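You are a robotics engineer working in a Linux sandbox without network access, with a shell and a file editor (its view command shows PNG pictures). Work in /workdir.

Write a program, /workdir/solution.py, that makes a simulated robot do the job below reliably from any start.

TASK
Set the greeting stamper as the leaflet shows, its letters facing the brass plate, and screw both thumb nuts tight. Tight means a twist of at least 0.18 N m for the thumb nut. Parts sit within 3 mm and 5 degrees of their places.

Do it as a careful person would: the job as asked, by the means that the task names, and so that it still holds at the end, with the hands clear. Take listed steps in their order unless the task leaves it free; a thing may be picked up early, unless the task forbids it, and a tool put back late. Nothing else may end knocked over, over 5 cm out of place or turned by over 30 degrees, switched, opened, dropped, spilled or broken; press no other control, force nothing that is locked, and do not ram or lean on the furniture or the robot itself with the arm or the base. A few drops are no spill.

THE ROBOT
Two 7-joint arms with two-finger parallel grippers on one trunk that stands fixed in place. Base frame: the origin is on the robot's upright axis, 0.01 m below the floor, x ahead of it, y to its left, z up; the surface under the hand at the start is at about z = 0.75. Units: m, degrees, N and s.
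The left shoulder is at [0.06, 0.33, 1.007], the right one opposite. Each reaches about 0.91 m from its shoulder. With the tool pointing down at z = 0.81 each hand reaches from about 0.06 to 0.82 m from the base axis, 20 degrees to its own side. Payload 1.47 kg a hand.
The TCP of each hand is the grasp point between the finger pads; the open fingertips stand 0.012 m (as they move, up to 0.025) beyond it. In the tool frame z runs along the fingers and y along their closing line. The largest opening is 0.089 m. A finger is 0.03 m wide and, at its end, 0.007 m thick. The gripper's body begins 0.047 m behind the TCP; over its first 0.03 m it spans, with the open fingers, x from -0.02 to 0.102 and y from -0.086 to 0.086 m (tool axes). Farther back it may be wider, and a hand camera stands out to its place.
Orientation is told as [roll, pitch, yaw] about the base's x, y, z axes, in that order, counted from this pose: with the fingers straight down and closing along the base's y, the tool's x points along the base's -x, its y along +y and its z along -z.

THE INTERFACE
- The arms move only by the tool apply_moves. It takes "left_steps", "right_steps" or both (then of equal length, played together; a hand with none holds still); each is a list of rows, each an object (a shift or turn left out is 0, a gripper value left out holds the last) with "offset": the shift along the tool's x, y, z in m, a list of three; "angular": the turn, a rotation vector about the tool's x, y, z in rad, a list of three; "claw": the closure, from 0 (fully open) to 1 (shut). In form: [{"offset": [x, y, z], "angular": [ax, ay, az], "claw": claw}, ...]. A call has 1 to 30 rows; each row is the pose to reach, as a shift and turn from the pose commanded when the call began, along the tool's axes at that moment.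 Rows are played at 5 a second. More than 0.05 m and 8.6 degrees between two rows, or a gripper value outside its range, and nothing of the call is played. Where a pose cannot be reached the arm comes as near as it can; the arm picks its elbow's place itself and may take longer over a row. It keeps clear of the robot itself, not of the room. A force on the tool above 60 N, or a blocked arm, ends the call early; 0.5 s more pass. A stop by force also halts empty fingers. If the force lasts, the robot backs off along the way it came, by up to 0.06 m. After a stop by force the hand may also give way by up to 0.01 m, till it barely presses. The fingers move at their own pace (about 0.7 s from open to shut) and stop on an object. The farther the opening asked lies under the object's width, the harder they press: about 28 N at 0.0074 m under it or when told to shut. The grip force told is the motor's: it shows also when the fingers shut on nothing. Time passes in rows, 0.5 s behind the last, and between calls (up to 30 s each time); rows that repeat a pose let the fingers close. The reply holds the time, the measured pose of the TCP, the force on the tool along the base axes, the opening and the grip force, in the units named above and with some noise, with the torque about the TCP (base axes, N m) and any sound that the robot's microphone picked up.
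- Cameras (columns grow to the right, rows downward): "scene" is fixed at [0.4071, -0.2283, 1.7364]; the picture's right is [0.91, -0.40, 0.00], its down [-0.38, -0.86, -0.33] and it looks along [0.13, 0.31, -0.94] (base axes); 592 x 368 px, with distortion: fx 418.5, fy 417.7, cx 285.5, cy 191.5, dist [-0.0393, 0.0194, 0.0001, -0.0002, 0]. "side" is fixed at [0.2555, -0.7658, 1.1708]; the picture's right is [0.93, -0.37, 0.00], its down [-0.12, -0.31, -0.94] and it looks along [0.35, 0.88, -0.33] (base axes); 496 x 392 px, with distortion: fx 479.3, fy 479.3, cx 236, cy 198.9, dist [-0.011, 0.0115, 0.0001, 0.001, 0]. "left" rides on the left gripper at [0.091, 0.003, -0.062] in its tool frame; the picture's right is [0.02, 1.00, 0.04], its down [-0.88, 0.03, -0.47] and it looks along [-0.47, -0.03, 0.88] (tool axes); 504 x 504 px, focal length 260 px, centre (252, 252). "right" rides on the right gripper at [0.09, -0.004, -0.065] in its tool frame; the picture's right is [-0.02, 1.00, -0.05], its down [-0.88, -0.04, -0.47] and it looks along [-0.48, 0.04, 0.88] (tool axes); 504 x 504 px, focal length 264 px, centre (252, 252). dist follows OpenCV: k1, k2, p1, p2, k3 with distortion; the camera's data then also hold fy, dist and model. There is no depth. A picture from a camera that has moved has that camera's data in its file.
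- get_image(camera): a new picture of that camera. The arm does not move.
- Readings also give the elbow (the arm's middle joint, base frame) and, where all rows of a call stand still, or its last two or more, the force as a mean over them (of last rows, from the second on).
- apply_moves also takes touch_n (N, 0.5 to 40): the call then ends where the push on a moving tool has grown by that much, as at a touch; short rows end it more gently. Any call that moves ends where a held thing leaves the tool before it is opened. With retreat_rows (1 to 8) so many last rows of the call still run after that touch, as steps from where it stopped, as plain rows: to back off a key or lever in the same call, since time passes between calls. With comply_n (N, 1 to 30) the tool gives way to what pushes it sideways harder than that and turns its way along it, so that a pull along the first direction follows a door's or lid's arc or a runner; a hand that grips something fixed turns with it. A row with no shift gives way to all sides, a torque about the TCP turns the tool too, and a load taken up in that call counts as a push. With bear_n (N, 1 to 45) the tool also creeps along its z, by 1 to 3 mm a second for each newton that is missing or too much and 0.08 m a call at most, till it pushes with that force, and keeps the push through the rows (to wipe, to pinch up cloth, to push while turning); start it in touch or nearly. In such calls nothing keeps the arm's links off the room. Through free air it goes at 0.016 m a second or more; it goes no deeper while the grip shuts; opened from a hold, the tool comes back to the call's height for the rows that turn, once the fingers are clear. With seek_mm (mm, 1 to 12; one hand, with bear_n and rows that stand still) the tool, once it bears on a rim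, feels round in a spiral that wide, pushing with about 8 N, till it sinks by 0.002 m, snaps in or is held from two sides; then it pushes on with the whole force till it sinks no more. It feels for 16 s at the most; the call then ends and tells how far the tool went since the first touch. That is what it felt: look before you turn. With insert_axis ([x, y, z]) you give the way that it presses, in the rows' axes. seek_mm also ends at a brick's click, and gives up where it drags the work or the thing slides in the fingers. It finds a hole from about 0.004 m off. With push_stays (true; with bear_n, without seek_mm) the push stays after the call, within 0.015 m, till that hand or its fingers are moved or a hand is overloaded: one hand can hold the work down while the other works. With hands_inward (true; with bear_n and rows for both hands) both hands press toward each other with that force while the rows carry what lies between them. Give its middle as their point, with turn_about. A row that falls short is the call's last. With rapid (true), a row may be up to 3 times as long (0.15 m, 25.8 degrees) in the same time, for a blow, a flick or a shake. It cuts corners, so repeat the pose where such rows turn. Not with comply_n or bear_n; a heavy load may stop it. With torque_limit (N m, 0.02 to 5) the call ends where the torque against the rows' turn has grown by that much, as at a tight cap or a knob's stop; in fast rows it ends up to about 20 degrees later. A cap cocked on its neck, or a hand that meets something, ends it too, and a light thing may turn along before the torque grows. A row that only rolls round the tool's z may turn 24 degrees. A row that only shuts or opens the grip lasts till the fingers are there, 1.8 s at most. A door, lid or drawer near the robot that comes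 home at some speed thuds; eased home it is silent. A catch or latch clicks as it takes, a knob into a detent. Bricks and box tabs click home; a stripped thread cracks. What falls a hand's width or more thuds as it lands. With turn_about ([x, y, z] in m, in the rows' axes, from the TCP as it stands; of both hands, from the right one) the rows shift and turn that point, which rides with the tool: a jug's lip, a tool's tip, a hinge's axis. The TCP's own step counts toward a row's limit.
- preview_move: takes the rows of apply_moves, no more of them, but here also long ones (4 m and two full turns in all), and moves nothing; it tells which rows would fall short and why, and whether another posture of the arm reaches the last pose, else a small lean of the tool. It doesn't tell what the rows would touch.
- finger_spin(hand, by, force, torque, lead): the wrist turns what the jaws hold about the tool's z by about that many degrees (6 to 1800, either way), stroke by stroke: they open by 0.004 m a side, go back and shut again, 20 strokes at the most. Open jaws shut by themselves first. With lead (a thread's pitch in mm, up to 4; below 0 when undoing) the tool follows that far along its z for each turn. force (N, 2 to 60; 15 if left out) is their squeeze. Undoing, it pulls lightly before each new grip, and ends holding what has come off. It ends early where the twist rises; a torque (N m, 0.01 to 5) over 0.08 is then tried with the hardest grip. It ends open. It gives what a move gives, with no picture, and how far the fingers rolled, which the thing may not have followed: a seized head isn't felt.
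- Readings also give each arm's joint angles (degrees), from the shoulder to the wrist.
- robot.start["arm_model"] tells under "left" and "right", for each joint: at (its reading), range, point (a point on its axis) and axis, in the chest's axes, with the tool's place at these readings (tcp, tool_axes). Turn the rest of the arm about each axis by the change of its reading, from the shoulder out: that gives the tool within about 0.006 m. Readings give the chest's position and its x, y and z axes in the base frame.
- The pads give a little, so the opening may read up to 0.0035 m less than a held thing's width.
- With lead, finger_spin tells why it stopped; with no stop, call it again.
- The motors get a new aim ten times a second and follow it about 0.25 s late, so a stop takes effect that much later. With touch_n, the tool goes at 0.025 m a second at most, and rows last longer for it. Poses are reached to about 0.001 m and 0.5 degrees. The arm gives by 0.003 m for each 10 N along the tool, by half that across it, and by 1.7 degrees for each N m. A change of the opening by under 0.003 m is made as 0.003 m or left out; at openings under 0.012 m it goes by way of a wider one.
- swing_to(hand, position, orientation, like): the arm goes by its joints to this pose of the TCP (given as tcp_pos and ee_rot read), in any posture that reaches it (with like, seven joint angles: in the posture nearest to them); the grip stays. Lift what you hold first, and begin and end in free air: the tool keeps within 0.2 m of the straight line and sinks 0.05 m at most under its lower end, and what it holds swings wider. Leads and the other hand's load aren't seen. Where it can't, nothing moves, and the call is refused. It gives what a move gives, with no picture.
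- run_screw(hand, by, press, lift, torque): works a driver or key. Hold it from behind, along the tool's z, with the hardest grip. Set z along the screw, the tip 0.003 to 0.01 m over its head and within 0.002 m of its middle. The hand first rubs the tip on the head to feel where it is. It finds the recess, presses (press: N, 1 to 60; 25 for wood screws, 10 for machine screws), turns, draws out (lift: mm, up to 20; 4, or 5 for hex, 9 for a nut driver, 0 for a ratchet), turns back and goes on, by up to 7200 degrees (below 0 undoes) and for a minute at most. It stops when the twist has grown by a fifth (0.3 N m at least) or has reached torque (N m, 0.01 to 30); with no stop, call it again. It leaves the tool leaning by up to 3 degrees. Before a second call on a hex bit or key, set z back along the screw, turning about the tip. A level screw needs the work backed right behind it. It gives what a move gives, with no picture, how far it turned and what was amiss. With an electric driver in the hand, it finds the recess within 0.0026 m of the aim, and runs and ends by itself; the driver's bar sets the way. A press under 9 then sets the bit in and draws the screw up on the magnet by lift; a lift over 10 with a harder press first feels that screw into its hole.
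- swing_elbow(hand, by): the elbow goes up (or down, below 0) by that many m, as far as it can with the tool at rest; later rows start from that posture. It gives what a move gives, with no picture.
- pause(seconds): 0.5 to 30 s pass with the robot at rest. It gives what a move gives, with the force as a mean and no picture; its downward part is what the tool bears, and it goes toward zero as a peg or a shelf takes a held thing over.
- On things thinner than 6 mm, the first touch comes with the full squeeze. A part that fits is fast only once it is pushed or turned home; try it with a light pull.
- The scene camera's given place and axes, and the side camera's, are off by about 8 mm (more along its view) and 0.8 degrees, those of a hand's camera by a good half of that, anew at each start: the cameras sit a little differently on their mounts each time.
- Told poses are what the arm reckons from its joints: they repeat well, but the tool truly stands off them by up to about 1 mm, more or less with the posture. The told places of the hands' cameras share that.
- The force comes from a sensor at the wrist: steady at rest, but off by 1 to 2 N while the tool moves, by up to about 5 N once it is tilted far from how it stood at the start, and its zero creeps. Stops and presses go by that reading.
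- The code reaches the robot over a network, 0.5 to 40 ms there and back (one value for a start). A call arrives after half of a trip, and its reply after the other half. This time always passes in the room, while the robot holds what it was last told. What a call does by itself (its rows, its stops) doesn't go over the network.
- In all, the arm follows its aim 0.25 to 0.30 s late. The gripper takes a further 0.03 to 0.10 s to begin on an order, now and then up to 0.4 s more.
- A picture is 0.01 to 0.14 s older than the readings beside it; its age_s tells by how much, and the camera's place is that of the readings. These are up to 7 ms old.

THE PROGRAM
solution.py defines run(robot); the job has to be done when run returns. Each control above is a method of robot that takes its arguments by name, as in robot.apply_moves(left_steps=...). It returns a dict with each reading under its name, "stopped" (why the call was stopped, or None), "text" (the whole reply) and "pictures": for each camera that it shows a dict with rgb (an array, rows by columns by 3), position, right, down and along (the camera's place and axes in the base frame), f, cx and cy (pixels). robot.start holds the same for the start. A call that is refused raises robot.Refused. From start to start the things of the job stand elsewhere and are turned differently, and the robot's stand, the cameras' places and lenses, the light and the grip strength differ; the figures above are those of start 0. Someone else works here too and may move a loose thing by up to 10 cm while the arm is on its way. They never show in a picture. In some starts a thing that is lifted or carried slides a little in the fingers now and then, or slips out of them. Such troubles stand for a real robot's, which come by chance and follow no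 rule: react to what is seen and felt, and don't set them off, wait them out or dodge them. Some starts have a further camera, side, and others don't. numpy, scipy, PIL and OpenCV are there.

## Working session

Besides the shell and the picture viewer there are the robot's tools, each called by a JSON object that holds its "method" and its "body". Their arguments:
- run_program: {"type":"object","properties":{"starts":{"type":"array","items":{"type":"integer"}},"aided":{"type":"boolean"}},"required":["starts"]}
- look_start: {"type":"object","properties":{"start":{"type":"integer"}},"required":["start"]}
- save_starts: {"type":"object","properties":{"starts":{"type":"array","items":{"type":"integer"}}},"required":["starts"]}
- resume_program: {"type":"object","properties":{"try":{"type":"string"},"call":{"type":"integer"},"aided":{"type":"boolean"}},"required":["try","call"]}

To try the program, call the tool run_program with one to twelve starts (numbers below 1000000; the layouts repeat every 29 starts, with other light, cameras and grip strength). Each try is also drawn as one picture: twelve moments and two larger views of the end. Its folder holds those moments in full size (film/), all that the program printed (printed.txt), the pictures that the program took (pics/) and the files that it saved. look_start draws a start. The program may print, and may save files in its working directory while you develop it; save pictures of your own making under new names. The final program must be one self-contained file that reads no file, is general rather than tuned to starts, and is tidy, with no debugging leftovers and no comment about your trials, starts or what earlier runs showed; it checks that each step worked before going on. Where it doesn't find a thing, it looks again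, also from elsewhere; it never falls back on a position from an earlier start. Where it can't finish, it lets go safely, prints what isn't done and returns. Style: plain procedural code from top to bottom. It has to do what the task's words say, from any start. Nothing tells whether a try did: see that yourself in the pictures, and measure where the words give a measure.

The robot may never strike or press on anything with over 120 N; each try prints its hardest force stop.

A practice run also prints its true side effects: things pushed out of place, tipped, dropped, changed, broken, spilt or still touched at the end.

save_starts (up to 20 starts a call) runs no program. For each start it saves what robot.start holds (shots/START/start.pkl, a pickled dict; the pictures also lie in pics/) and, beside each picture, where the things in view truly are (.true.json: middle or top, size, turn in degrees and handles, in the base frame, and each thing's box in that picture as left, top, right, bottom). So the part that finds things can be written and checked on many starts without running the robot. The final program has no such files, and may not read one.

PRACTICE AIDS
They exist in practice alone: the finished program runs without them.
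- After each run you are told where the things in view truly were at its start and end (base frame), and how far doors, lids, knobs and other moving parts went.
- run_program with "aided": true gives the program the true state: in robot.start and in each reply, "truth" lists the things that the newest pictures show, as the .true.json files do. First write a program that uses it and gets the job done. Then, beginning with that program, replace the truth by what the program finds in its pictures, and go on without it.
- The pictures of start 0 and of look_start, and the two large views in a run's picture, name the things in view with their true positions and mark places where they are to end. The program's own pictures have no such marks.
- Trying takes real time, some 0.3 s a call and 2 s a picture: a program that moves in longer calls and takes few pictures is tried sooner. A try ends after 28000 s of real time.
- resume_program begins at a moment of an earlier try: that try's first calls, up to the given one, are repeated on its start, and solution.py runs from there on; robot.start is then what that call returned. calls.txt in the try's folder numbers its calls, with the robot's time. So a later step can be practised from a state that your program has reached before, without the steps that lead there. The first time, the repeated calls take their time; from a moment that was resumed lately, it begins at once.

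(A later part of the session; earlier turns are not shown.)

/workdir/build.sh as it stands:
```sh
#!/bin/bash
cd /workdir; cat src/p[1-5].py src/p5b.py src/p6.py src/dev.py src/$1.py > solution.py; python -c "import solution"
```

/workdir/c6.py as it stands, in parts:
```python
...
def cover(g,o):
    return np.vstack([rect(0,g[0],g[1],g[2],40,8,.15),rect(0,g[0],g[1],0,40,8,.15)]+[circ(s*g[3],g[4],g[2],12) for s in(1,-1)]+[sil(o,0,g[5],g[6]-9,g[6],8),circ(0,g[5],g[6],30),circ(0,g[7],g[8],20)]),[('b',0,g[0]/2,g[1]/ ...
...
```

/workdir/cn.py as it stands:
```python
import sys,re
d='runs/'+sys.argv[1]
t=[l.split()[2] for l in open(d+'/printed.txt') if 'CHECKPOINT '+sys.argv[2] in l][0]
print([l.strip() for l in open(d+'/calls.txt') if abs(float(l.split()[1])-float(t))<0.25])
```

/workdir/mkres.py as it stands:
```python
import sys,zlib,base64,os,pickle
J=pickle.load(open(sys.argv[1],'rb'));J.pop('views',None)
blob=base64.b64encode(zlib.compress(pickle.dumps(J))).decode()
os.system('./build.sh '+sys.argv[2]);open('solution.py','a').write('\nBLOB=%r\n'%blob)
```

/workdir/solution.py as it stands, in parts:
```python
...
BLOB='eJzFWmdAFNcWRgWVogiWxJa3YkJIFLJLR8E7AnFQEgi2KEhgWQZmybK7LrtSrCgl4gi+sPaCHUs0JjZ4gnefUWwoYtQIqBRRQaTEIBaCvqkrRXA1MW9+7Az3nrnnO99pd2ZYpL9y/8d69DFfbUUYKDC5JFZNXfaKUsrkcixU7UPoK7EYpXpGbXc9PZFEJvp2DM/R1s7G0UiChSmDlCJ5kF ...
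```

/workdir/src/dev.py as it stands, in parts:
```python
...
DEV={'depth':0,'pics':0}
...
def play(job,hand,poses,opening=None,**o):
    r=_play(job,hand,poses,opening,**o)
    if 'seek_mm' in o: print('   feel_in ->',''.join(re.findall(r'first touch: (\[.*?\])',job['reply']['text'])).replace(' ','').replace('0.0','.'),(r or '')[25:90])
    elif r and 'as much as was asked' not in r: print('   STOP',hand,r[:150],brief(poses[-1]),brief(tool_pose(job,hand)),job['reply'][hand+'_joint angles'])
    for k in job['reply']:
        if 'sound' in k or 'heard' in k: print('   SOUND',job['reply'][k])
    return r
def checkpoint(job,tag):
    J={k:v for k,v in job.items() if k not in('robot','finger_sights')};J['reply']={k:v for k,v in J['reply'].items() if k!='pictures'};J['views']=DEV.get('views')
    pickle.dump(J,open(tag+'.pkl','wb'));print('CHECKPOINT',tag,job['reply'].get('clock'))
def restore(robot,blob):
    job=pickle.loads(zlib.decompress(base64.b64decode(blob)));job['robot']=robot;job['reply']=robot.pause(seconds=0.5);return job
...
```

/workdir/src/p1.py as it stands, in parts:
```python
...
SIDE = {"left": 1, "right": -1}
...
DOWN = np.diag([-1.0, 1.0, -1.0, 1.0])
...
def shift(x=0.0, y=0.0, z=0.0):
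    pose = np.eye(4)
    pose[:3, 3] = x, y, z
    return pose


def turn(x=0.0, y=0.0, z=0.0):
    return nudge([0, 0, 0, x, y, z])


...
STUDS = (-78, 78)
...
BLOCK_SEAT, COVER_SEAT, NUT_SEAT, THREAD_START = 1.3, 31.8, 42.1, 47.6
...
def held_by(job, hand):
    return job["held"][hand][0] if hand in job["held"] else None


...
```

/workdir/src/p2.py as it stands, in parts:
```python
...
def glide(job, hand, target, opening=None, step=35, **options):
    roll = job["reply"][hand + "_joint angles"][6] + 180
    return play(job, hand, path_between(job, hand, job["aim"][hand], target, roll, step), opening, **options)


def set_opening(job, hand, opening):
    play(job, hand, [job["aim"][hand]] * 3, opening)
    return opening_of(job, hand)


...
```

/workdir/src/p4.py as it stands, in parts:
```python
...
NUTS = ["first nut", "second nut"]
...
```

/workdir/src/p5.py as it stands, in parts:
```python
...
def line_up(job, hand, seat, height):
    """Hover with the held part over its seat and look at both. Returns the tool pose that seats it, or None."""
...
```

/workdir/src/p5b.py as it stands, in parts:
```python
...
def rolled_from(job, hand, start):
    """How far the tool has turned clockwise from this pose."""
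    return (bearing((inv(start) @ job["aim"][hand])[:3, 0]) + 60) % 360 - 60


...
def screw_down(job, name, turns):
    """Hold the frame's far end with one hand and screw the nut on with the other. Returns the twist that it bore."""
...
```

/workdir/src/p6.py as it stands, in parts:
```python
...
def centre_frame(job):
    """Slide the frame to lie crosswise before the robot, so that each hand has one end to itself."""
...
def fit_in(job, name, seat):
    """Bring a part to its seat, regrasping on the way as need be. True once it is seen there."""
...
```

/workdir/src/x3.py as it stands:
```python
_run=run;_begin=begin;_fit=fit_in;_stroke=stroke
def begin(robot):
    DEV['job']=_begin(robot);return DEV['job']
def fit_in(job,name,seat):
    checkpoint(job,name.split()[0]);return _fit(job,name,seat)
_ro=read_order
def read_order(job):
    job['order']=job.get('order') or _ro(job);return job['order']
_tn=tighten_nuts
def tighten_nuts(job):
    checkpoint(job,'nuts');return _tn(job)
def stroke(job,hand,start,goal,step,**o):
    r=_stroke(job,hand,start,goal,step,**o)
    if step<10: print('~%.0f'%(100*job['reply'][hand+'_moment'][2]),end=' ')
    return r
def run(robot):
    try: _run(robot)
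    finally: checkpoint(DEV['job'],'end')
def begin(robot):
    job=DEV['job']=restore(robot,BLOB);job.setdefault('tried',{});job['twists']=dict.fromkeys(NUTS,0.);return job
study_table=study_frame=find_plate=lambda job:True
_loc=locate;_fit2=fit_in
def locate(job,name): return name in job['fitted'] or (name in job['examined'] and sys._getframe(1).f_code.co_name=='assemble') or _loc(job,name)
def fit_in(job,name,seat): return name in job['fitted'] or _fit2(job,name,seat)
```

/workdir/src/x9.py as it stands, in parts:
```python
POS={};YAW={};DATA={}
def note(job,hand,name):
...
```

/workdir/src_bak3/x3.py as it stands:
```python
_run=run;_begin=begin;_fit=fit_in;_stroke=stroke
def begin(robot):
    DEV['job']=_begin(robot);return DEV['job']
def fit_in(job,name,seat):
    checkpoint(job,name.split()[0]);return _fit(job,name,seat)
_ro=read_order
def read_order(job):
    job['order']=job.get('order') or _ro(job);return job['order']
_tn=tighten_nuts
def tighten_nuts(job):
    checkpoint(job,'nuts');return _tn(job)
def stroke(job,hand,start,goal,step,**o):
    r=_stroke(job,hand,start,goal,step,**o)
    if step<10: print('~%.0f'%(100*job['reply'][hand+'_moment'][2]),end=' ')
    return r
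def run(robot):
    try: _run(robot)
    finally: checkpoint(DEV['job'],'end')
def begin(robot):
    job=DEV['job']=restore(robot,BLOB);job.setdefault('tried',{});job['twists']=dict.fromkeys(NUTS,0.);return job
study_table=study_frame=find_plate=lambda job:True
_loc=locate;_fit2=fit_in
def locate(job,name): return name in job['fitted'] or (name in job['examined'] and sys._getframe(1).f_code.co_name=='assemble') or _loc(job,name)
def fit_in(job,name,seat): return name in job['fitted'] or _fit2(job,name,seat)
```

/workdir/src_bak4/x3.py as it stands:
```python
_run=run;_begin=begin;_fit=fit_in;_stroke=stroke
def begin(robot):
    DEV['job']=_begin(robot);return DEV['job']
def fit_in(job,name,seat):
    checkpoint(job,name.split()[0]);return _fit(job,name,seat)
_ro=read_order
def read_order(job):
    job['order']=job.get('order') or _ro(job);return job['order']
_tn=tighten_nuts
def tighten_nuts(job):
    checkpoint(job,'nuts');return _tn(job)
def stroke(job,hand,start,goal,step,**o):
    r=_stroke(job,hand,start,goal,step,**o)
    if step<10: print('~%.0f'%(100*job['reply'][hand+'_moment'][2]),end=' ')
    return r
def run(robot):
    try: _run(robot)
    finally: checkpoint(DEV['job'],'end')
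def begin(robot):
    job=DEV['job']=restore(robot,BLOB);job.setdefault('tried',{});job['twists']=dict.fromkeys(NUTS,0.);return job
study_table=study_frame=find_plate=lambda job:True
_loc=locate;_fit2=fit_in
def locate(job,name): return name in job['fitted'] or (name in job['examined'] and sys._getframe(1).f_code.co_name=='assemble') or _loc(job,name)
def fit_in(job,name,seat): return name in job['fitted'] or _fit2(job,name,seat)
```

```bash
cd /workdir
cat src/x3.py > src/x10.py; sed -n '1,11p' src/x9.py >> src/x10.py; cat >> src/x10.py <<'E'
def stroke(job,hand,start,goal,step,**o):
    name=held_by(job,hand)
    if name not in POS: note(job,hand,name)
    r=_stroke(job,hand,start,goal,step,**o);m=job['reply'][hand+'_moment'][2]
    note(job,hand,name)
    print('~%.0f(%.0f)%s'%(100*m,POS[name],'!' if r else ''),end=' ')
    return r
def run(robot):
    try: _run(robot)
    finally: checkpoint(DEV['job'],'end');print(' '*1500)
E
sed -n '25,40p' src/x10.py; for s in 10 12 15 16 20 26; do grep -E "CHECKPOINT (first|second)" runs/035_start$s/printed.txt | tr '\n' ' '; python cn.py 035_start$s first;python cn.py 035_start$s second; done; python mkres.py runs/035_start12/second.pkl x10
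```

```text
POS={};YAW={};DATA={}
def note(job,hand,name):
    T=job['robot'].get_image(camera=hand).get('truth',[]);p=tool_pose(job,hand)[:3,3]/1000
    t=[t for t in T if t['name']=='thumb nut' and norm(t['centre'][:2]-p[:2])<.02][0]
    F=[t for t in T if t['name']=='stamper frame']
    y=t['yaw']-(F[0]['yaw'] if F else bearing(job['parts']['frame'][:3,0]))
    z=np.round(1000*np.array([t['foot_top_z'][0],t['centre'][2],t['foot_top_z'][1]]))
    POS[name]=POS.get(name,0)+wrap(YAW.get(name,y)-y);YAW[name]=y
    c=z-np.array([0,6.5,13])*job['scale']-job['board_top']
    DATA.setdefault(name,[]).append((POS[name],c.max()-.5,c.min()+.5))
    return ' %.0f:%.1f%s'%(POS[name],(c.max()+c.min())/2,'t%d'%t['tilt'] if t['tilt'] else '')
def stroke(job,hand,start,goal,step,**o):
    name=held_by(job,hand)
    if name not in POS: note(job,hand,name)
    r=_stroke(job,hand,start,goal,step,**o);m=job['reply'][hand+'_moment'][2]
    note(job,hand,name)
CHECKPOINT first 569.1 CHECKPOINT second 615.3 ['301 569.1 s pause', '302 569.1 s get_image']
['328 615.3 s pause', '329 615.3 s get_image']
CHECKPOINT second 659.5 CHECKPOINT first 700.4 ['376 700.4 s pause', '377 700.4 s get_image']
['350 659.5 s pause', '351 659.6 s get_image']
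CHECKPOINT first 758.2 CHECKPOINT second 831.2 ['403 758.2 s pause', '404 758.2 s get_image']
['441 831.2 s pause', '442 831.2 s get_image']
CHECKPOINT first 508.2 CHECKPOINT second 561.1 ['290 508.2 s pause', '291 508.2 s get_image']
['317 561.1 s pause', '318 561.1 s get_image']
CHECKPOINT second 582.0 CHECKPOINT first 693.0 ['363 693.0 s pause', '364 693.0 s get_image']
['309 582.0 s pause', '310 582.0 s get_image']
CHECKPOINT second 651.1 CHECKPOINT first 748.8 ['395 748.8 s pause', '396 748.8 s get_image']
['344 651.1 s pause', '345 651.2 s get_image']
```

{"method": "resume_program", "body": {"try": "035_start12", "call": 351, "aided": true}}

```text
start 12: the program ran to its end; ended at 1465 s after 634 calls; force stops 0; side effects: none; picture: runs/043_start12/film.png
truly, at the start (base frame, m): stamper frame middle [0.664, 0.066, 0.774], turned 71.0 degrees; red type block middle [0.544, -0.186, 0.764], turned 32.0 degrees; purple type block middle [0.506, 0.216, 0.757], turned -109.0 degrees; green type block middle [0.768, 0.205, 0.764], turned -92.0 degrees; blue type block middle [0.51, 0.045, 0.757], turned -76.0 degrees; orange type block middle [0.568, -0.256, 0.764], turned 90.0 degrees; stamper cover middle [0.765, -0.042, 0.777], turned -41.0 degrees; thumb nut middle [0.656, -0.159, 0.755], turned 89.0 degrees; thumb nut middle [0.647, -0.259, 0.755], turned -166.0 degrees; stamper parts board middle [0.692, -0.005, 0.746], turned -90.0 degrees
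truly, at the end (base frame, m): stamper frame middle [0.6, -0.002, 0.774], turned 90.0 degrees; red type block middle [0.6, -0.051, 0.766], turned 90.0 degrees; purple type block middle [0.6, -0.026, 0.766], turned 90.0 degrees; green type block middle [0.6, -0.002, 0.766], turned 90.0 degrees; blue type block middle [0.6, 0.023, 0.766], turned 90.0 degrees; orange type block middle [0.601, 0.048, 0.766], turned 90.0 degrees; stamper cover middle [0.601, -0.002, 0.81], turned -90.0 degrees; thumb nut middle [0.601, 0.078, 0.798], turned -128.0 degrees; thumb nut middle [0.6, -0.082, 0.798], turned -103.0 degrees; painted t-shirt middle [0.645, 0.565, 0.774], its own corners (two of the hem, then the upper outer ends) [[0.724, 0.57, 0.744], [0.652, 0.561, 0.744], [0.596, 0.663, 0.744], [0.701, 0.489, 0.744]], the middle of its top edge [0.561, 0.587, 0.748], 20% lying open
view22) second nut -> (<600.1 -81.6 792.3 ^0.0,0.0 y90.0> 0.80)  
1402   creep right <600.1 -81.6 822.3 v0.0,0.0 y-145.2> -> 0.35  <600.1 -81.6 821.9 v0.1,-0.1 y-145.1>[-0.7, 0.4, -1.0]
1403  pick right second nut -> True  (second nut <-0.1 -0.0 29.9 v-0.0,0.0 y124.9>) w26.4
~23(2491) ~16(2491) ~25(2491) ~15(2491) ~21(2490) ~18(2491) ~16(2491) ~22(2491) ~14(2491) ~12(2491) ~30(2491) 1423  spin_nut right second nut 3.00 -> 0.32  
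1443 screw_down second nut 3.00 -> 0.32  
1449  fit_part (view23) frame -> (<600.3 -1.1 749.6 ^0.0,0.0 y89.6> 0.91)  
1449  fit_part (view23) first nut -> (<600.9 78.5 793.1 ^0.0,-0.1 y89.6> 0.80)  
1449 is_seated first nut <79.6 0.0 43.0 ^-0.0,0.0 y0.0> -> True  
1460  fit_part (view24) frame -> (<600.7 -1.8 749.7 ^0.0,0.0 y89.7> 0.81)  
1460  fit_part (view24) second nut -> (<600.3 -81.4 792.7 ^0.1,0.1 y89.7> 0.73)  
1460 is_seated second nut <-79.6 0.0 43.0 ^-0.0,0.0 y0.0> -> True  
The stamper is set. The nuts bore 0.26 and 0.32 N m.
CHECKPOINT end 1464.9
```

```bash
cd /workdir && grep -E '~' runs/043_start12/printed.txt | sed 's/~//g' | cut -c1-1100
```

```text
0(149)  702   fit_part (view4) frame -> (<664.3 70.0 750.1 ^0.0,0.0 y71.6> 0.83)  
3(150)  794   fit_part (view11) frame -> (<664.0 71.7 750.0 ^0.0,-0.0 y71.7> 0.90)  
2(286) 3(300) 2(436) 3(450) 0(586) 3(600) 2(736) 3(750) 0(886) 2(900) 0(1036) 0(1050) 1(1186) 1(1200) 2(1336) 2(1350) 3(1486) 0(1501) 2(1637) 0(1651) 2(1786) 2(1800) 2(1867) 1(1881)  968  spin_nut left first nut 4.81 -> 0.03  
0(285) 0(300) 0(435) -2(449) 0(586) -1(600) -1(736) -1(750) -1(886) 0(900) -1(1037) 0(1051) 0(1187) 0(1201) 1(1337) -1(1351) 0(1487) 0(1501) -1(1637) 0(1651) -1(1788) 0(1801) -2(1938) -1(1952) -2(2088) -1(2102) -1(2238) -1(2252) -1(2266) -2(2280) -2(2294) -2(2308) -1(2322) -1(2336) -2(2350) -1(2364) -1(2378) -2(2392) 0(2406) -1(2420) -1(2434) 3(2448) 11(2462) 15(2474) 10(2475) 17(2477) 5(2478) 15(2479) 17(2480) 13(2481) 15(2482) 12(2483) 18(2484) 21(2485) 9(2485) 20(2486) 15(2487) 17(2487) 14(2488) 14(2488) 20(2489) 23(2490) 14(2490) 29(2491) 1211  spin_nut right second nut 9.35 -> 0.30  
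2(1895) 3(1909) 3(1923) 3(1937) 3(1951) 2(1965) 3(1979) 1(1993) 6(2006) 3(2021) 5(2034) 4(2048) 3(2061) 5(2075) 6(2088) 6(2101) 7(2115) 6(2129) 11(2143) 7(2156) 6(2170) 9(2183) 10(2197) 1(2211) 13(2225) 20(2239) 21(2252) 21(2266) 23(2278) 13(2278) 18(2282) 21(2283) 26(2291) 20(2291) 18(2295) 15(2295) 15(2296) 20(2297) 14(2299) 24(2300) 16(2300) 11(2302) 11(2302) 11(2303) 16(2304) 23(2304) 17(2304) 20(2305) 15(2305) 16(2305) 20(2306) 13(2306) 25(2306) 1355  spin_nut left first nut 3.78 -> 0.26  
23(2491) 16(2491) 25(2491) 15(2491) 21(2490) 18(2491) 16(2491) 22(2491) 14(2491) 12(2491) 30(2491) 1423  spin_nut right second nut 3.00 -> 0.32  
```

```bash
cd /workdir && ls runs/043_start12/pics | head -8; ls runs/043_start12/pics | wc -l; grep -E "creep|insert|nut -> \(<" runs/043_start12/printed.txt | head -32 | cut -c1-170;  grep -E "creep|insert|nut -> \(<" runs/042_start12/printed.txt | head -10 | cut -c1-170
```

```text
1005_right.json
1005_right.png
1007_right.json
1007_right.png
1009_right.json
1009_right.png
1011_right.json
1011_right.png
362
 668   fit_part (view1) second nut -> (<600.3 -289.5 749.1 ^0.0,-0.0 y147.8> 0.81)  
 674   creep right <600.3 -289.5 778.1 v0.0,-0.0 y-152.2> -> 1.23  <601.0 -289.2 777.1 v0.1,0.3 y-152.2>[-0.5, -0.3, -0.5]
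 682    fit_part (view2) second nut -> (<638.8 -5.2 820.6 ^-0.0,-0.3 y161.1> 0.90)  
 682    fit_part (view2) second nut -> (<638.4 -5.4 820.1 ^-0.0,-0.3 y161.1> 0.91)  
 684    fit_part (view3) second nut -> (<638.6 -5.4 806.3 ^-0.0,-0.3 y161.1> 0.94)  
 684    fit_part (view3) second nut -> (<638.5 -5.6 806.0 ^-0.0,-0.3 y161.1> 0.94)  
 688   creep right <638.6 -5.5 825.3 v-0.0,0.0 y-139.2> -> 2.04  <638.1 -5.5 827.3 v0.1,-0.2 y-139.0>[-2.6, -1.1, 2.7]
 688  insert right -> True  
 702   fit_part (view4) second nut -> (<639.2 -5.6 799.4 ^-0.1,-0.2 y11.6> 0.75)  
 711   fit_part (view5) first nut -> (<656.1 -158.7 749.0 ^0.0,-0.0 y0.0> 0.68)  
 716   creep right <656.1 -158.7 778.0 v0.0,-0.0 y-180.0> -> 0.47  <655.6 -158.6 777.9 v-0.1,0.1 y179.9>[-0.3, 0.2, -0.4]
 718  insert right -> False  
 727   creep right <591.5 132.7 787.0 v-0.0,0.0 y-45.0> -> 0.48  <591.5 132.2 787.1 v0.1,-0.1 y-45.2>[-0.5, -0.2, -0.4]
 730   creep right <591.5 132.7 776.0 v-0.0,0.0 y-45.0> -> 2.29  <592.0 132.8 778.2 v0.1,-0.1 y-45.2>[-1.4, -0.1, 2.3]
 747    fit_part (view6) first nut -> (<591.3 133.1 749.8 ^-0.0,0.0 y134.8> 0.92)  
 752    fit_part (view6 view7) first nut -> (<591.6 133.3 749.2 ^0.0,0.0 y134.8> 0.83)  
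 762   fit_part (view8) first nut -> (<591.5 133.0 749.3 ^0.0,0.0 y134.8> 0.72)  
 767   creep left <591.5 133.0 778.2 v0.0,0.0 y164.8> -> 0.92  <592.1 132.6 778.7 v-0.0,-0.1 y164.8>[-0.3, 0.2, 0.4]
 776    fit_part (view9) first nut -> (<689.3 145.8 821.2 ^-0.1,-0.0 y-88.5> 0.97)  
 776    fit_part (view9) first nut -> (<689.5 145.5 820.7 ^-0.1,-0.0 y-88.5> 0.95)  
 779    fit_part (view10) first nut -> (<689.5 146.8 806.6 ^-0.1,0.0 y-88.4> 0.95)  
 779    fit_part (view10) first nut -> (<689.6 146.8 806.5 ^-0.1,-0.0 y-88.4> 0.95)  
 783   creep left <688.8 147.3 826.7 v-0.0,-0.0 y-58.2> -> 1.68  <689.4 147.4 828.3 v-0.1,-0.1 y-58.5>[-1.4, 0.7, 2.4]
 783  insert left -> True  
 794   fit_part (view11) first nut -> (<689.1 147.1 798.6 ^0.0,-0.0 y121.7> 0.83)  
 813   creep right <637.1 -9.4 779.9 v14.2,-4.7 y71.7> -> 0.93  <637.4 -9.9 779.1 v13.8,-4.6 y71.9>[-0.3, -0.6, -0.6]
 847   creep right <600.1 -95.7 781.5 v45.0,-0.0 y-90.0> -> 0.32  <600.4 -95.8 781.5 v45.1,0.1 y-90.0>[1.4, -2.8, -0.8]
 857   fit_part (view15) first nut -> (<600.6 79.7 798.6 ^-0.0,0.0 y90.0> 0.85)  
 862   creep left <600.6 79.7 828.5 v-0.0,0.0 y-65.0> -> 0.48  <600.4 79.7 828.1 v-0.1,0.2 y-64.9>[-0.5, 0.3, 0.3]
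 994  fit_part (view16) first nut -> (<600.4 79.8 793.6 ^0.1,0.0 y90.1> 0.81)  
1007   creep left <599.9 94.4 781.0 v-45.0,-0.1 y90.1> -> 0.28  <600.0 94.2 780.9 v-45.0,-0.1 y90.1>[0.2, -0.1, -0.1]
1014   fit_part (view18) second nut -> (<600.7 -80.4 798.9 ^0.0,-0.0 y90.1> 0.79)  
 634   fit_part (view1) second nut -> (<600.3 -289.5 749.1 ^0.0,-0.0 y147.8> 0.83)  
 639   creep right <600.3 -289.5 778.1 v0.0,-0.0 y-152.2> -> 0.64  <600.2 -288.9 778.2 v-0.1,-0.0 y-152.4>[-0.8, 0.0, -0.4]
 647    fit_part (view2) second nut -> (<639.6 -5.1 820.8 ^0.1,-0.0 y161.1> 0.92)  
 647    fit_part (view2) second nut -> (<639.2 -5.3 820.3 ^0.1,-0.0 y161.1> 0.92)  
 650    fit_part (view3) second nut -> (<639.1 -5.6 806.2 ^0.1,-0.0 y161.0> 0.96)  
 650    fit_part (view3) second nut -> (<639.0 -5.7 805.9 ^0.1,-0.0 y161.0> 0.96)  
 654   creep right <638.6 -6.3 826.2 v-0.0,-0.0 y-139.0> -> 2.26  <639.0 -5.5 828.3 v0.1,-0.2 y-139.0>[-2.3, -0.8, 2.9]
 654  insert right -> True  
 667   fit_part (view4) second nut -> (<639.4 -5.7 799.0 ^0.1,-0.0 y11.1> 0.75)  
 677   fit_part (view5) first nut -> (<656.1 -158.7 749.0 ^0.0,0.0 y0.0> 0.71)  
```

```bash
cd /workdir && cp src/x10.py src/x11.py && cat >> src/x11.py <<'E'
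def z0(name):
    D=np.array(DATA[name]);D=D[(D[:,0]>200)&(D[:,0]<2000)];lo,hi=D[:,1]+D[:,0]/360,D[:,2]+D[:,0]/360
    print('\n# z0',name,np.sort(lo)[-3:],np.sort(hi)[:3],'first',np.array(DATA[name][:3]).ravel())
def tighten_nuts(job):
    centre_frame(job)
    for name in NUTS[::-1]: screw_down(job,name,9);z0(name)
    return False
E
python mkres.py runs/035_start12/second.pkl x11
```

```text
(no output)
```

{"method": "resume_program", "body": {"try": "035_start12", "call": 351, "aided": true}}

```text
start 12: the program ran to its end; ended at 1297 s after 547 calls; force stops 0; side effects: none; picture: runs/044_start12/film.png
truly, at the start (base frame, m): stamper frame middle [0.664, 0.066, 0.774], turned 71.0 degrees; red type block middle [0.544, -0.186, 0.764], turned 32.0 degrees; purple type block middle [0.506, 0.216, 0.757], turned -109.0 degrees; green type block middle [0.768, 0.205, 0.764], turned -92.0 degrees; blue type block middle [0.51, 0.045, 0.757], turned -76.0 degrees; orange type block middle [0.568, -0.256, 0.764], turned 90.0 degrees; stamper cover middle [0.765, -0.042, 0.777], turned -41.0 degrees; thumb nut middle [0.656, -0.159, 0.755], turned 89.0 degrees; thumb nut middle [0.647, -0.259, 0.755], turned -166.0 degrees; stamper parts board middle [0.692, -0.005, 0.746], turned -90.0 degrees
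truly, at the end (base frame, m): stamper frame middle [0.6, -0.001, 0.774], turned 90.0 degrees; red type block middle [0.6, -0.05, 0.766], turned 90.0 degrees; purple type block middle [0.6, -0.025, 0.766], turned 90.0 degrees; green type block middle [0.6, 0.0, 0.766], turned 90.0 degrees; blue type block middle [0.6, 0.024, 0.766], turned 90.0 degrees; orange type block middle [0.6, 0.049, 0.766], turned 90.0 degrees; stamper cover middle [0.601, -0.002, 0.812], turned -90.0 degrees; thumb nut middle [0.6, 0.079, 0.802], turned -69.0 degrees; thumb nut middle [0.6, -0.081, 0.798], turned 73.0 degrees; painted t-shirt middle [0.645, 0.565, 0.774], its own corners (two of the hem, then the upper outer ends) [[0.724, 0.57, 0.744], [0.652, 0.561, 0.744], [0.596, 0.663, 0.744], [0.701, 0.489, 0.744]], the middle of its top edge [0.561, 0.587, 0.748], 20% lying open
 <599.7 78.9 827.4 v-0.3,0.1 y-87.5> [22.0, 32.6, 3.4, 95.7, -2.0, 51.6, 118.6]
~-11(162)! ~3(175) ~16(189) ~6(202) ~4(216) ~11(230) ~5(243) ~13(256) ~4(270) ~13(284) ~11(287) ~16(300) ~4(314) ~16(327) ~15(342) ~3(355) ~17(369) ~15(382) ~17(396) ~24(410) ~13(424) ~10(424) ~17(435) ~4(449) ~17(462) ~20(477) ~5(490) ~17(503) ~16(517) ~17(529) ~12(532) ~13(542) ~18(554) ~17(568) ~4(582) ~19(595) ~13(596) ~16(605) ~23(618) ~18(632) ~20(645) ~26(658) ~8(672) ~12(674) ~18(681) ~20(694) ~23(708) ~20(722) ~25(736) ~16(749) ~12(749) ~17(750) ~19(751) ~5(762) ~12(763) ~24(771) ~21(785) ~25(798) ~6(800) ~19(801) ~18(802) ~20(808) 1278  spin_nut left first nut 9 -> 0.27  
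1293 screw_down first nut 9 -> 0.27  

# z0 first nut [48.05 48.05 48.09] [47.96 47.97 48.  ] first [  0.    47.86  48.22 150.    47.22  47.49 162.    47.49  47.86]
Not done: the nuts are not both tight. In place: red block, purple block, green block, blue block, orange block, cover, second nut, first nut.
CHECKPOINT end 1296.9
```

```bash
cd /workdir && grep -E '~|# z0' runs/044_start12/printed.txt | sed 's/~//g' | cut -c1-1100 | head -4
```

```text
-1(150)  702   fit_part (view4) frame -> (<665.4 69.6 749.9 ^-0.0,0.0 y71.5> 0.81)  
3(150)  794   fit_part (view11) frame -> (<665.5 71.7 750.1 ^-0.0,0.0 y71.4> 0.90)  
0(286) 0(300) 0(436) 0(450) 0(587) 0(601) 0(737) 0(751) -1(887) -1(901) -1(1037) -1(1051) -1(1188) -1(1201) -1(1337) -1(1351) -2(1488) -1(1502) -1(1638) -1(1652) -1(1788) -3(1802) 0(1938) -1(1952) -1(2088) -1(2102) 0(2238) 0(2252) 0(2388) -2(2401) 0(2416) -1(2429) 0(2444) -1(2458) 0(2472) 0(2486) -1(2500) 0(2514) 0(2528) -1(2542) -1(2556) 0(2570) 0(2583) 3(2598) 12(2612) 8(2616) 13(2623) 8(2627) 11(2630) 10(2632) 15(2634) 13(2636) 13(2638) 14(2640) 14(2642) 7(2643) 14(2645) 17(2647) 11(2648) 15(2650) 12(2651) 15(2652) 13(2653) 10(2654) 18(2655) 18(2656) 16(2657) 16(2657) 14(2658) 21(2659) 10(2660) 15(2661) 23(2661) 15(2663) 19(2664) 10(2664) 17(2665) 20(2666) 15(2666) 20(2667) 17(2667) 18(2668) 18(2668) 13(2669) 21(2671) 19(2671) 17(2672) 19(2672) 14(2673) 17(2674) 15(2674) 14(2674) 19(2675) 1112  spin_nut right second nut 9 -> 0.25  
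# z0 second nut [48.27 48.31 48.43] [48.2  48.24 48.24] first [  0.    48.22  48.49 150.    47.86  48.22 286.    47.22  47.49]
```

```bash
cd /workdir
sed -n '1,11p' src/x9.py > src/x12.py; cat >> src/x12.py <<'E'
def insert(job,hand,seat,depth):
    name=held_by(job,hand)
    if line_up(job,hand,seat,25) is None: return False
    tool=line_up(job,hand,seat,depth+5)
    hover=shift(z=depth+5)@tool@turn(z=45*SIDE[hand]);glide(job,hand,hover)
    for Z,first in ((50.3,60),(49.3,60),(48.7,60),(49.3,0),(48.1,60),(46.5,60),(44.5,60)):
        s='# %s Z%.1f f%d'%(hand,Z,first);POS[name]=0;s+=note(job,hand,name);POS[name]=0
        f0=job['reply'][hand+'_force'][2]
        start=shift(z=Z-np.mean(DATA[name][-1][1:]))@hover
        play(job,hand,[shift(z=z)@start for z in np.linspace((hover-start)[2,3],0,12)]+[start]*2,pressing=True)
        s+=note(job,hand,name)+' F%.1f |'%(job['reply'][hand+'_force'][2]-f0);a0=0;DATA[name]=[]
        for a in (first,90,120,150,180):
            play(job,hand,[start@turn(z=b) for b in np.linspace(a0,a,9)],14,pressing=True);a0=a
            play(job,hand,[job['aim'][hand]]*3,38,pressing=True);s+=note(job,hand,name)
            play(job,hand,[job['aim'][hand]]*3,14,pressing=True)
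        D=np.array(DATA[name][1:]);s+=' z0 %.2f..%.2f'%((D[:,1]+D[:,0]/360).max(),(D[:,2]+D[:,0]/360).min())
        base=shift(z=48.2-Z)@start
        play(job,hand,[job['aim'][hand]]*3,38,pressing=True);play(job,hand,[base@turn(z=180)]*3,pressing=True);play(job,hand,[job['aim'][hand]]*3,14,pressing=True)
        play(job,hand,[shift(z=1.5*(180-b)/220)@base@turn(z=b) for b in np.linspace(180,-40,16)],pressing=True)
        r=play(job,hand,[shift(z=z)@base@turn(z=-40) for z in np.linspace(1.5,(hover-base)[2,3],8)],touch_n=5)
        glide(job,hand,hover);print(s,r or '')
    job['reply']=job['robot'].pause(seconds=.5)
    glide(job,hand,tool,step=1);return True
def run(robot):
    job=restore(robot,BLOB)
    nuts = sorted(NUTS, key=lambda name: job["parts"].get(name, DOWN)[1, 3] * job["parts"]["frame"][1, 0])
    for name, x in zip(nuts, STUDS):
        fit_in(job, name, shift(x * job["scale"], 0, THREAD_START * job["scale"]))
    print(' '*1500+'.')
E
python mkres.py runs/035_start12/cover.pkl x12
```

```text
(no output)
```

{"method": "resume_program", "body": {"try": "035_start12", "call": 327, "aided": true}}

```text
start 12: the program ran to its end; ended at 1369 s after 514 calls; force stops 0; side effects: none; picture: runs/045_start12/film.png
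truly, at the start (base frame, m): stamper frame middle [0.664, 0.066, 0.774], turned 71.0 degrees; red type block middle [0.544, -0.186, 0.764], turned 32.0 degrees; purple type block middle [0.506, 0.216, 0.757], turned -109.0 degrees; green type block middle [0.768, 0.205, 0.764], turned -92.0 degrees; blue type block middle [0.51, 0.045, 0.757], turned -76.0 degrees; orange type block middle [0.568, -0.256, 0.764], turned 90.0 degrees; stamper cover middle [0.765, -0.042, 0.777], turned -41.0 degrees; thumb nut middle [0.656, -0.159, 0.755], turned 89.0 degrees; thumb nut middle [0.647, -0.259, 0.755], turned -166.0 degrees; stamper parts board middle [0.692, -0.005, 0.746], turned -90.0 degrees
truly, at the end (base frame, m): stamper frame middle [0.696, 0.071, 0.774], turned 102.0 degrees; red type block middle [0.706, 0.022, 0.766], turned 101.0 degrees; purple type block middle [0.701, 0.047, 0.766], turned 102.0 degrees; green type block middle [0.696, 0.071, 0.766], turned 102.0 degrees; blue type block middle [0.691, 0.095, 0.766], turned 102.0 degrees; orange type block middle [0.686, 0.119, 0.766], turned 101.0 degrees; stamper cover middle [0.792, -0.038, 0.777], turned -56.0 degrees; thumb nut middle [0.68, 0.15, 0.804], turned -149.0 degrees; thumb nut middle [0.712, -0.007, 0.804], turned 86.0 degrees; stamper parts board middle [0.692, -0.005, 0.746], turned -90.0 degrees; stamper leaflet middle [0.96, -0.003, 0.875], turned -90.0 degrees; painted t-shirt middle [0.645, 0.565, 0.774], its own corners (two of the hem, then the upper outer ends) [[0.724, 0.57, 0.744], [0.652, 0.561, 0.744], [0.596, 0.663, 0.744], [0.701, 0.489, 0.744]], the middle of its top edge [0.561, 0.587, 0.748], 20% lying open
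ne frame <694.0 70.0 750.0 ^-0.0,0.0 y100.0> -> True  <695.9 71.1 750.0 ^-0.0,0.0 y101.4>
1346   locate frame -> True  
1357    fit_part (view17 view18) frame -> (<695.8 71.1 749.6 ^0.0,-0.0 y101.6> 0.90)  
1357    plate_score  -> 0.28  
1357    plate_score  -> 0.02  
1357   find_plate  -> True  
1357  confirm_frame  -> True  
1360    fit_part (view19) first nut -> (<679.3 150.2 750.0 ^-0.0,0.0 y125.9> 0.00)  
1365    fit_part (view19 view20) first nut -> (<679.3 150.2 750.0 ^-0.0,0.0 y125.9> 0.00)  
1365    fit_any_pose (view19 view20) first nut -> <680.0 149.5 798.5 ^0.0,-0.0 y31.5>  
1365   examine first nut <679.3 150.2 802.2 ^0.2,-0.2 y125.9> -> True  <680.0 149.5 798.5 ^0.0,-0.0 y31.5>
1365  locate first nut -> True  
1369   fit_part (view21) frame -> (<695.8 71.6 749.8 ^0.0,0.0 y101.4> 0.93)  
1369   fit_part (view21) first nut -> (<680.0 149.7 798.8 ^0.1,0.0 y31.4> 0.80)  
1369  is_seated first nut <79.6 0.0 48.6 ^-0.0,0.0 y0.0> -> True  
1369 fit_in first nut -> True [19s] 
                                                                                                                                                                                                                                                                                                                                                                                                                                                                                                                                                                                                                                                                                                                                                                                                                                                                                                                                                                                                                                                                                                                                                                                                                                                                                                                                                                                                                                                          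                                                                                                  .
```

```bash
cd /workdir && grep -E '^#' runs/045_start12/printed.txt | cut -c1-200
```

```text
# right Z50.3 f60 0:54.7 0:51.4 F0.3 | 62:48.4 92:48.0 122:48.0 152:48.0 182:48.0 z0 48.36..48.48 
# right Z49.3 f60 -180:54.7 0:48.4 F-0.4 | 60:48.0 90:48.0 120:48.0 150:48.0 180:47.7 z0 48.27..48.36 
# right Z48.7 f60 -180:54.4 0:48.4 F0.7 | 60:48.0 90:48.0 120:48.0 150:48.0 180:47.7 z0 48.27..48.36 
# right Z49.3 f0 -180:54.4 0:48.4 F-0.3 | 0:48.4 90:48.0 120:48.0 150:48.0 180:47.7 z0 48.27..48.36 
# right Z48.1 f60 -180:53.7 0:48.4 F0.2 | 60:48.0 90:48.0 120:48.0 150:48.0 180:47.7 z0 48.27..48.36 
# right Z46.5 f60 -179:52.4 0:48.4 F3.0 | 60:48.0 90:48.0 120:48.0 150:48.0 180:47.7 z0 48.27..48.36 
# right Z44.5 f60 -179:52.0 0:48.4 F6.5 | 60:48.0 90:48.0 119:48.0 149:48.0 179:47.7 z0 48.27..48.35 
# left Z50.3 f60 0:56.0 1:49.7 F-0.6 | 62:48.0 92:48.0 122:47.7 152:47.7 181:47.7 z0 48.11..48.19 
# left Z49.3 f60 -180:55.4 -2:49.0 F-0.1 | 58:47.7 88:47.7 118:47.7 148:47.7 178:47.4 z0 47.90..47.98 
# left Z48.7 f60 -180:55.4t1 0:48.0 F0.0 | 61:47.7 90:47.7 120:47.7 150:47.7 180:47.4 z0 47.91..47.99 
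# left Z49.3 f0 -180:54.4 1:49.0 F-0.5 | 1:48.0 92:47.7 122:47.7 152:47.7 182:47.4 z0 47.91..48.00 
# left Z48.1 f60 -180:53.7 0:48.0 F-0.3 | 60:47.7 90:47.7 120:47.7 150:47.7 180:47.4 z0 47.91..47.99 
# left Z46.5 f60 -180:52.9t1 0:48.0 F2.7 | 60:47.7 90:47.7 119:47.7 149:47.7 179:47.4 z0 47.90..47.99 
# left Z44.5 f60 -180:52.4 -1:48.0 F6.9 | 59:47.7 89:47.7 119:47.7 149:47.7 180:47.4 z0 47.90..47.99 
```

```bash
cd /workdir
sed -n '1,11p' src/x9.py > src/x13.py; cat >> src/x13.py <<'E'
_st=start_thread
def start_thread(job,hand):
    name=held_by(job,hand);note(job,hand,name);_st(job,hand);note(job,hand,name)
def spin_nut(job,hand,name,script):
    start=job['aim'][hand];note(job,hand,name)
    for amount,step in script:
        while step==0 and abs(amount-POS[name])>4:
            d=np.clip(amount-POS[name],-150,150);a0=max(-d,0);p0=POS[name]
            set_opening(job,hand,38);play(job,hand,[start@turn(z=a) for a in np.linspace(rolled_from(job,hand,start),a0,9)]);set_opening(job,hand,14)
            stroke(job,hand,start,a0+d,19);note(job,hand,name)
            s=shift(z=-(POS[name]-p0)/360);start=s@start;job['fitted'][name]=s@job['fitted'][name]
            if abs(POS[name]-p0)<abs(d)/2: break
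        if step==0: print('#',hand,'at',round(POS[name]));continue
        a0=max(-amount,0);p0=POS[name]
        set_opening(job,hand,38);play(job,hand,[start@turn(z=a) for a in np.linspace(rolled_from(job,hand,start),a0,9)])
        job['reply']=job['robot'].pause(seconds=1);idle=job['reply'][hand+'_moment'][2]
        set_opening(job,hand,14);s='# %s %d:'%(hand,amount)
        for a in np.arange(1,abs(amount)//step+1)*step*np.sign(amount):
            stroke(job,hand,start,a0+a,5.5);note(job,hand,name)
            s+=' %.0f(%.0f)'%(100*(job['reply'][hand+'_moment'][2]-idle),POS[name]-N)
        print(s);d=shift(z=-(POS[name]-p0)/360);start=d@start;job['fitted'][name]=d@job['fitted'][name]
    return 0
def run(robot):
    job=restore(robot,BLOB)
    nuts = sorted(NUTS, key=lambda name: job["parts"].get(name, DOWN)[1, 3] * job["parts"]["frame"][1, 0])
    for name, x in zip(nuts, STUDS):
        fit_in(job, name, shift(x * job["scale"], 0, THREAD_START * job["scale"]))
    for k,script in SCRIPT:
        centre_frame(job);screw_down(job,NUTS[k],script)
    for _ in range(30): print('.'+' '*50)
E
cp src/x13.py src/x14.py; cat >> src/x14.py <<'E'
N=2380
SCRIPT=[(k,[(N-45,0),(84,4),(-60,4),(72,4),(-40,4)]) for k in (0,1)]
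E
python mkres.py runs/035_start12/cover.pkl x14
```

```text
(no output)
```

{"method": "resume_program", "body": {"try": "035_start12", "call": 327, "aided": true}}

```text
start 12: the program ran to its end; ended at 1288 s after 590 calls; force stops 0; side effects: gs nut0 was turned back after it was tightened; picture: runs/046_start12/film.png
truly, at the start (base frame, m): stamper frame middle [0.664, 0.066, 0.774], turned 71.0 degrees; red type block middle [0.544, -0.186, 0.764], turned 32.0 degrees; purple type block middle [0.506, 0.216, 0.757], turned -109.0 degrees; green type block middle [0.768, 0.205, 0.764], turned -92.0 degrees; blue type block middle [0.51, 0.045, 0.757], turned -76.0 degrees; orange type block middle [0.568, -0.256, 0.764], turned 90.0 degrees; stamper cover middle [0.765, -0.042, 0.777], turned -41.0 degrees; thumb nut middle [0.656, -0.159, 0.755], turned 89.0 degrees; thumb nut middle [0.647, -0.259, 0.755], turned -166.0 degrees; stamper parts board middle [0.692, -0.005, 0.746], turned -90.0 degrees
truly, at the end (base frame, m): stamper frame middle [0.599, -0.001, 0.774], turned 90.0 degrees; red type block middle [0.599, -0.051, 0.766], turned 90.0 degrees; purple type block middle [0.599, -0.026, 0.766], turned 90.0 degrees; green type block middle [0.599, -0.002, 0.766], turned 90.0 degrees; blue type block middle [0.599, 0.023, 0.766], turned 90.0 degrees; orange type block middle [0.599, 0.048, 0.766], turned 90.0 degrees; stamper cover middle [0.766, -0.042, 0.777], turned -41.0 degrees; thumb nut middle [0.598, 0.079, 0.798], turned -171.0 degrees; thumb nut middle [0.599, -0.081, 0.798], turned 49.0 degrees; stamper parts board middle [0.693, -0.005, 0.746], turned -90.0 degrees; stamper leaflet middle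 [0.96, -0.003, 0.875], turned -90.0 degrees
(frame <44.1 0.2 88.1 v-0.0,-45.0 y0.0>) w47.3
1066   fit_part (view17) second nut -> (<599.1 -81.3 798.6 ^0.0,-0.0 y90.3> 0.79)  
1072   creep right <599.1 -81.3 828.6 v0.0,-0.0 y-145.1> -> 0.30  <598.9 -81.5 828.4 v-0.0,0.4 y-144.9>[-0.6, -0.2, -0.7]
1073  pick right second nut -> True  (second nut <-0.1 0.1 30.0 v-0.0,0.0 y124.7>) w26.9
# right at 2335
# right 84: -1(-41) 0(-37) 1(-33) 0(-29) 2(-26) 3(-21) 5(-18) 6(-13) 7(-10) 9(-5) 8(-1) 22(-1) 14(-1) 9(-1) 16(-1) 25(-1) 25(-1) 19(-1) 15(-1) 17(-1) 28(0)
# right -60: -8(-5) -7(-9) -6(-13) -1(-17) -4(-21) -2(-24) 0(-29) -1(-32) 0(-36) 0(-41) 0(-45) -1(-49) 0(-53) -1(-57) 0(-61)
# right 72: 0(-57) 0(-53) 1(-49) 1(-45) 0(-41) 0(-37) 0(-33) 1(-29) 0(-25) 3(-21) 5(-17) 6(-13) 6(-9) 7(-5) 8(-1) 25(-1) 24(-1) 19(-1)
# right -40: -9(-4) -7(-8) -7(-12) -6(-16) -4(-21) -3(-24) -2(-29) -2(-32) -2(-37) -1(-41)
1288 screw_down second nut ((2335 0) (84 4) (-60 4) (72 4) (-40 4)) -> 0  
.                                                  
.                                                  
.                                                  
.                                                  
.                                                  
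.                                                  
.                                                  
.                                                  
.                                                  
.                                                  
.                                                  
.                                                  
.                                                  
.                                                  
.                                                  
.                                                  
.                                                  
.                                                  
.                                                  
.                                                  
.                                                  
.                                                  
.                                                  
.                                                  
.                                                  
.                                                  
.                                                  
.                                                  
.                                                  
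.
```

```bash
cd /workdir && grep -E '^#' runs/046_start12/printed.txt | cut -c1-300
```

```text
# left at 2336
# left 84: 1(-41) 1(-37) 0(-33) 1(-28) 2(-25) 2(-20) 4(-17) 5(-13) 8(-9) 8(-5) 8(-1) 15(0) 22(0) 21(0) 16(0) 14(0) 24(0) 31(0) 25(0) 20(0) 14(0)
# left -60: -8(-5) -8(-8) -5(-13) -5(-17) -4(-20) -1(-24) 0(-29) -1(-33) -1(-37) -1(-41) 0(-44) 1(-48) 0(-53) 0(-57) -1(-61)
# left 72: 2(-57) 0(-53) 1(-49) 1(-45) 1(-41) 1(-37) 0(-33) 1(-29) 2(-25) 3(-21) 6(-17) 6(-13) 7(-9) 8(-5) 8(-1) 13(0) 22(0) 25(0)
# left -40: -9(-4) -8(-8) -7(-12) -5(-16) -4(-20) -3(-24) -3(-29) -2(-32) -1(-36) -1(-40)
# right at 2335
# right 84: -1(-41) 0(-37) 1(-33) 0(-29) 2(-26) 3(-21) 5(-18) 6(-13) 7(-10) 9(-5) 8(-1) 22(-1) 14(-1) 9(-1) 16(-1) 25(-1) 25(-1) 19(-1) 15(-1) 17(-1) 28(0)
# right -60: -8(-5) -7(-9) -6(-13) -1(-17) -4(-21) -2(-24) 0(-29) -1(-32) 0(-36) 0(-41) 0(-45) -1(-49) 0(-53) -1(-57) 0(-61)
# right 72: 0(-57) 0(-53) 1(-49) 1(-45) 0(-41) 0(-37) 0(-33) 1(-29) 0(-25) 3(-21) 5(-17) 6(-13) 6(-9) 7(-5) 8(-1) 25(-1) 24(-1) 19(-1)
# right -40: -9(-4) -7(-8) -7(-12) -6(-16) -4(-21) -3(-24) -2(-29) -2(-32) -2(-37) -1(-41)
```

```bash
cd /workdir
sed -i "s/    for _ in range(30): print('.'+' '\*50)/    print('.'+' '*1400+'.')/" src/x13.py
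cp src/x13.py src/x14.py; cat >> src/x14.py <<'E'
N=2380
SCRIPT=[(0,[(N-250,0)]),(1,[(N-45,0),(120,5),(N-1500,0)]),(0,[(N-60,0),(120,5)]),(1,[(N-60,0),(100,5)])]
E
python mkres.py runs/035_start12/second.pkl x14
```

```text
(no output)
```

{"method": "resume_program", "body": {"try": "035_start12", "call": 351, "aided": true}}

```text
start 12: the program ran to its end; ended at 1492 s after 616 calls; force stops 0; side effects: none; picture: runs/047_start12/film.png
truly, at the start (base frame, m): stamper frame middle [0.664, 0.066, 0.774], turned 71.0 degrees; red type block middle [0.544, -0.186, 0.764], turned 32.0 degrees; purple type block middle [0.506, 0.216, 0.757], turned -109.0 degrees; green type block middle [0.768, 0.205, 0.764], turned -92.0 degrees; blue type block middle [0.51, 0.045, 0.757], turned -76.0 degrees; orange type block middle [0.568, -0.256, 0.764], turned 90.0 degrees; stamper cover middle [0.765, -0.042, 0.777], turned -41.0 degrees; thumb nut middle [0.656, -0.159, 0.755], turned 89.0 degrees; thumb nut middle [0.647, -0.259, 0.755], turned -166.0 degrees; stamper parts board middle [0.692, -0.005, 0.746], turned -90.0 degrees
truly, at the end (base frame, m): stamper frame middle [0.599, -0.001, 0.774], turned 90.0 degrees; red type block middle [0.599, -0.05, 0.766], turned 90.0 degrees; purple type block middle [0.599, -0.026, 0.766], turned 90.0 degrees; green type block middle [0.599, -0.001, 0.766], turned 90.0 degrees; blue type block middle [0.599, 0.023, 0.766], turned 90.0 degrees; orange type block middle [0.599, 0.048, 0.766], turned 90.0 degrees; stamper cover middle [0.599, -0.001, 0.81], turned -90.0 degrees; thumb nut middle [0.599, 0.079, 0.798], turned 160.0 degrees; thumb nut middle [0.599, -0.081, 0.798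], turned 8.0 degrees; stamper parts board middle [0.692, -0.005, 0.746], turned -90.0 degrees; stamper leaflet middle [0.96, -0.003, 0.875], turned -90.0 degrees
ut -> True  (first nut <0.2 -0.1 29.9 v-0.0,0.0 y-155.1>) w26.9
# left at 2320
# left 120: 0(-55) 0(-50) 0(-45) -1(-40) 1(-35) 0(-30) 0(-25) 1(-20) 0(-15) 1(-10) -1(-5) 14(0) 24(0) 17(0) 9(0) 17(0) 26(0) 21(0) 15(0) 18(0) 27(0) 24(0) 18(0) 8(0)
1340 screw_down first nut ((2320 0) (120 5)) -> 0  
1350   fit_part (view20) frame -> (<599.2 0.2 749.4 ^-0.0,-0.0 y89.8> 0.77)  
1355   creep left <599.4 93.9 780.9 v-45.0,0.1 y89.8> -> 0.55  <599.8 93.6 781.1 v-45.1,0.3 y90.0>[-0.1, 0.6, -0.8]
1356  pick left frame -> True  (frame <43.5 -0.1 88.7 v-0.0,-45.0 y0.0>) w47.3
1362   fit_part (view21) second nut -> (<599.7 -81.2 796.8 ^0.0,-0.0 y89.8> 0.79)  
1368   creep right <599.7 -81.2 826.8 v0.0,-0.0 y-145.1> -> 0.17  <599.8 -81.1 826.6 v-0.0,0.0 y-145.1>[-0.5, 0.2, -1.1]
1369  pick right second nut -> True  (second nut <-0.2 -0.1 30.0 v-0.0,0.0 y125.1>) w26.4
# right at 2318
# right 100: 13(-58) 12(-53) 10(-48) 14(-43) 12(-38) 12(-33) 15(-28) 15(-24) 12(-19) 13(-14) 20(-9) 21(-4) 25(-1) 24(-1) 18(-1) 16(-1) 25(-1) 25(-1) 15(-1) 12(-1)
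1492 screw_down second nut ((2320 0) (100 5)) -> 0  
.                                                                                                                                                                                                                                                                                                                                                                                                                                                                                                                                                                                                                                                                                                                                                                                                                                                                                                                                                                                                                                                                                                                                                                                                                                                                                                                                                                                                                                                        .
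```

```bash
cd /workdir && ls runs | tail -2; grep -E '^#' runs/$(ls runs | tail -1)/printed.txt | cut -c1-300
```

```text
046_start12
047_start12
# left at 2130
# right at 2335
# right 120: 0(-40) 1(-35) 2(-30) 1(-25) 1(-20) 2(-15) 1(-10) 1(-5) 1(0) 1(5) 1(10) 1(15) 1(20) 2(25) 2(30) 3(35) 3(40) 5(45) 8(50) 11(55) 12(60) 29(65) 21(65) 15(66)
# right at 880
# left at 2320
# left 120: 0(-55) 0(-50) 0(-45) -1(-40) 1(-35) 0(-30) 0(-25) 1(-20) 0(-15) 1(-10) -1(-5) 14(0) 24(0) 17(0) 9(0) 17(0) 26(0) 21(0) 15(0) 18(0) 27(0) 24(0) 18(0) 8(0)
# right at 2318
# right 100: 13(-58) 12(-53) 10(-48) 14(-43) 12(-38) 12(-33) 15(-28) 15(-24) 12(-19) 13(-14) 20(-9) 21(-4) 25(-1) 24(-1) 18(-1) 16(-1) 25(-1) 25(-1) 15(-1) 12(-1)
```

```bash
cd /workdir
cp src/x13.py src/x14.py; cat >> src/x14.py <<'E'
N=1980
SCRIPT=[(1,[(N-60,0),(130,10)]),(0,[(N-60,0),(130,10)]),(1,[(N-400,0)]),(0,[(60,10),(N-200,0),(N-60,0),(130,10),(N-1000,0)]),(1,[(N-60,0),(130,10)])]
E
python mkres.py runs/035_start16/first.pkl x14
```

```text
(no output)
```

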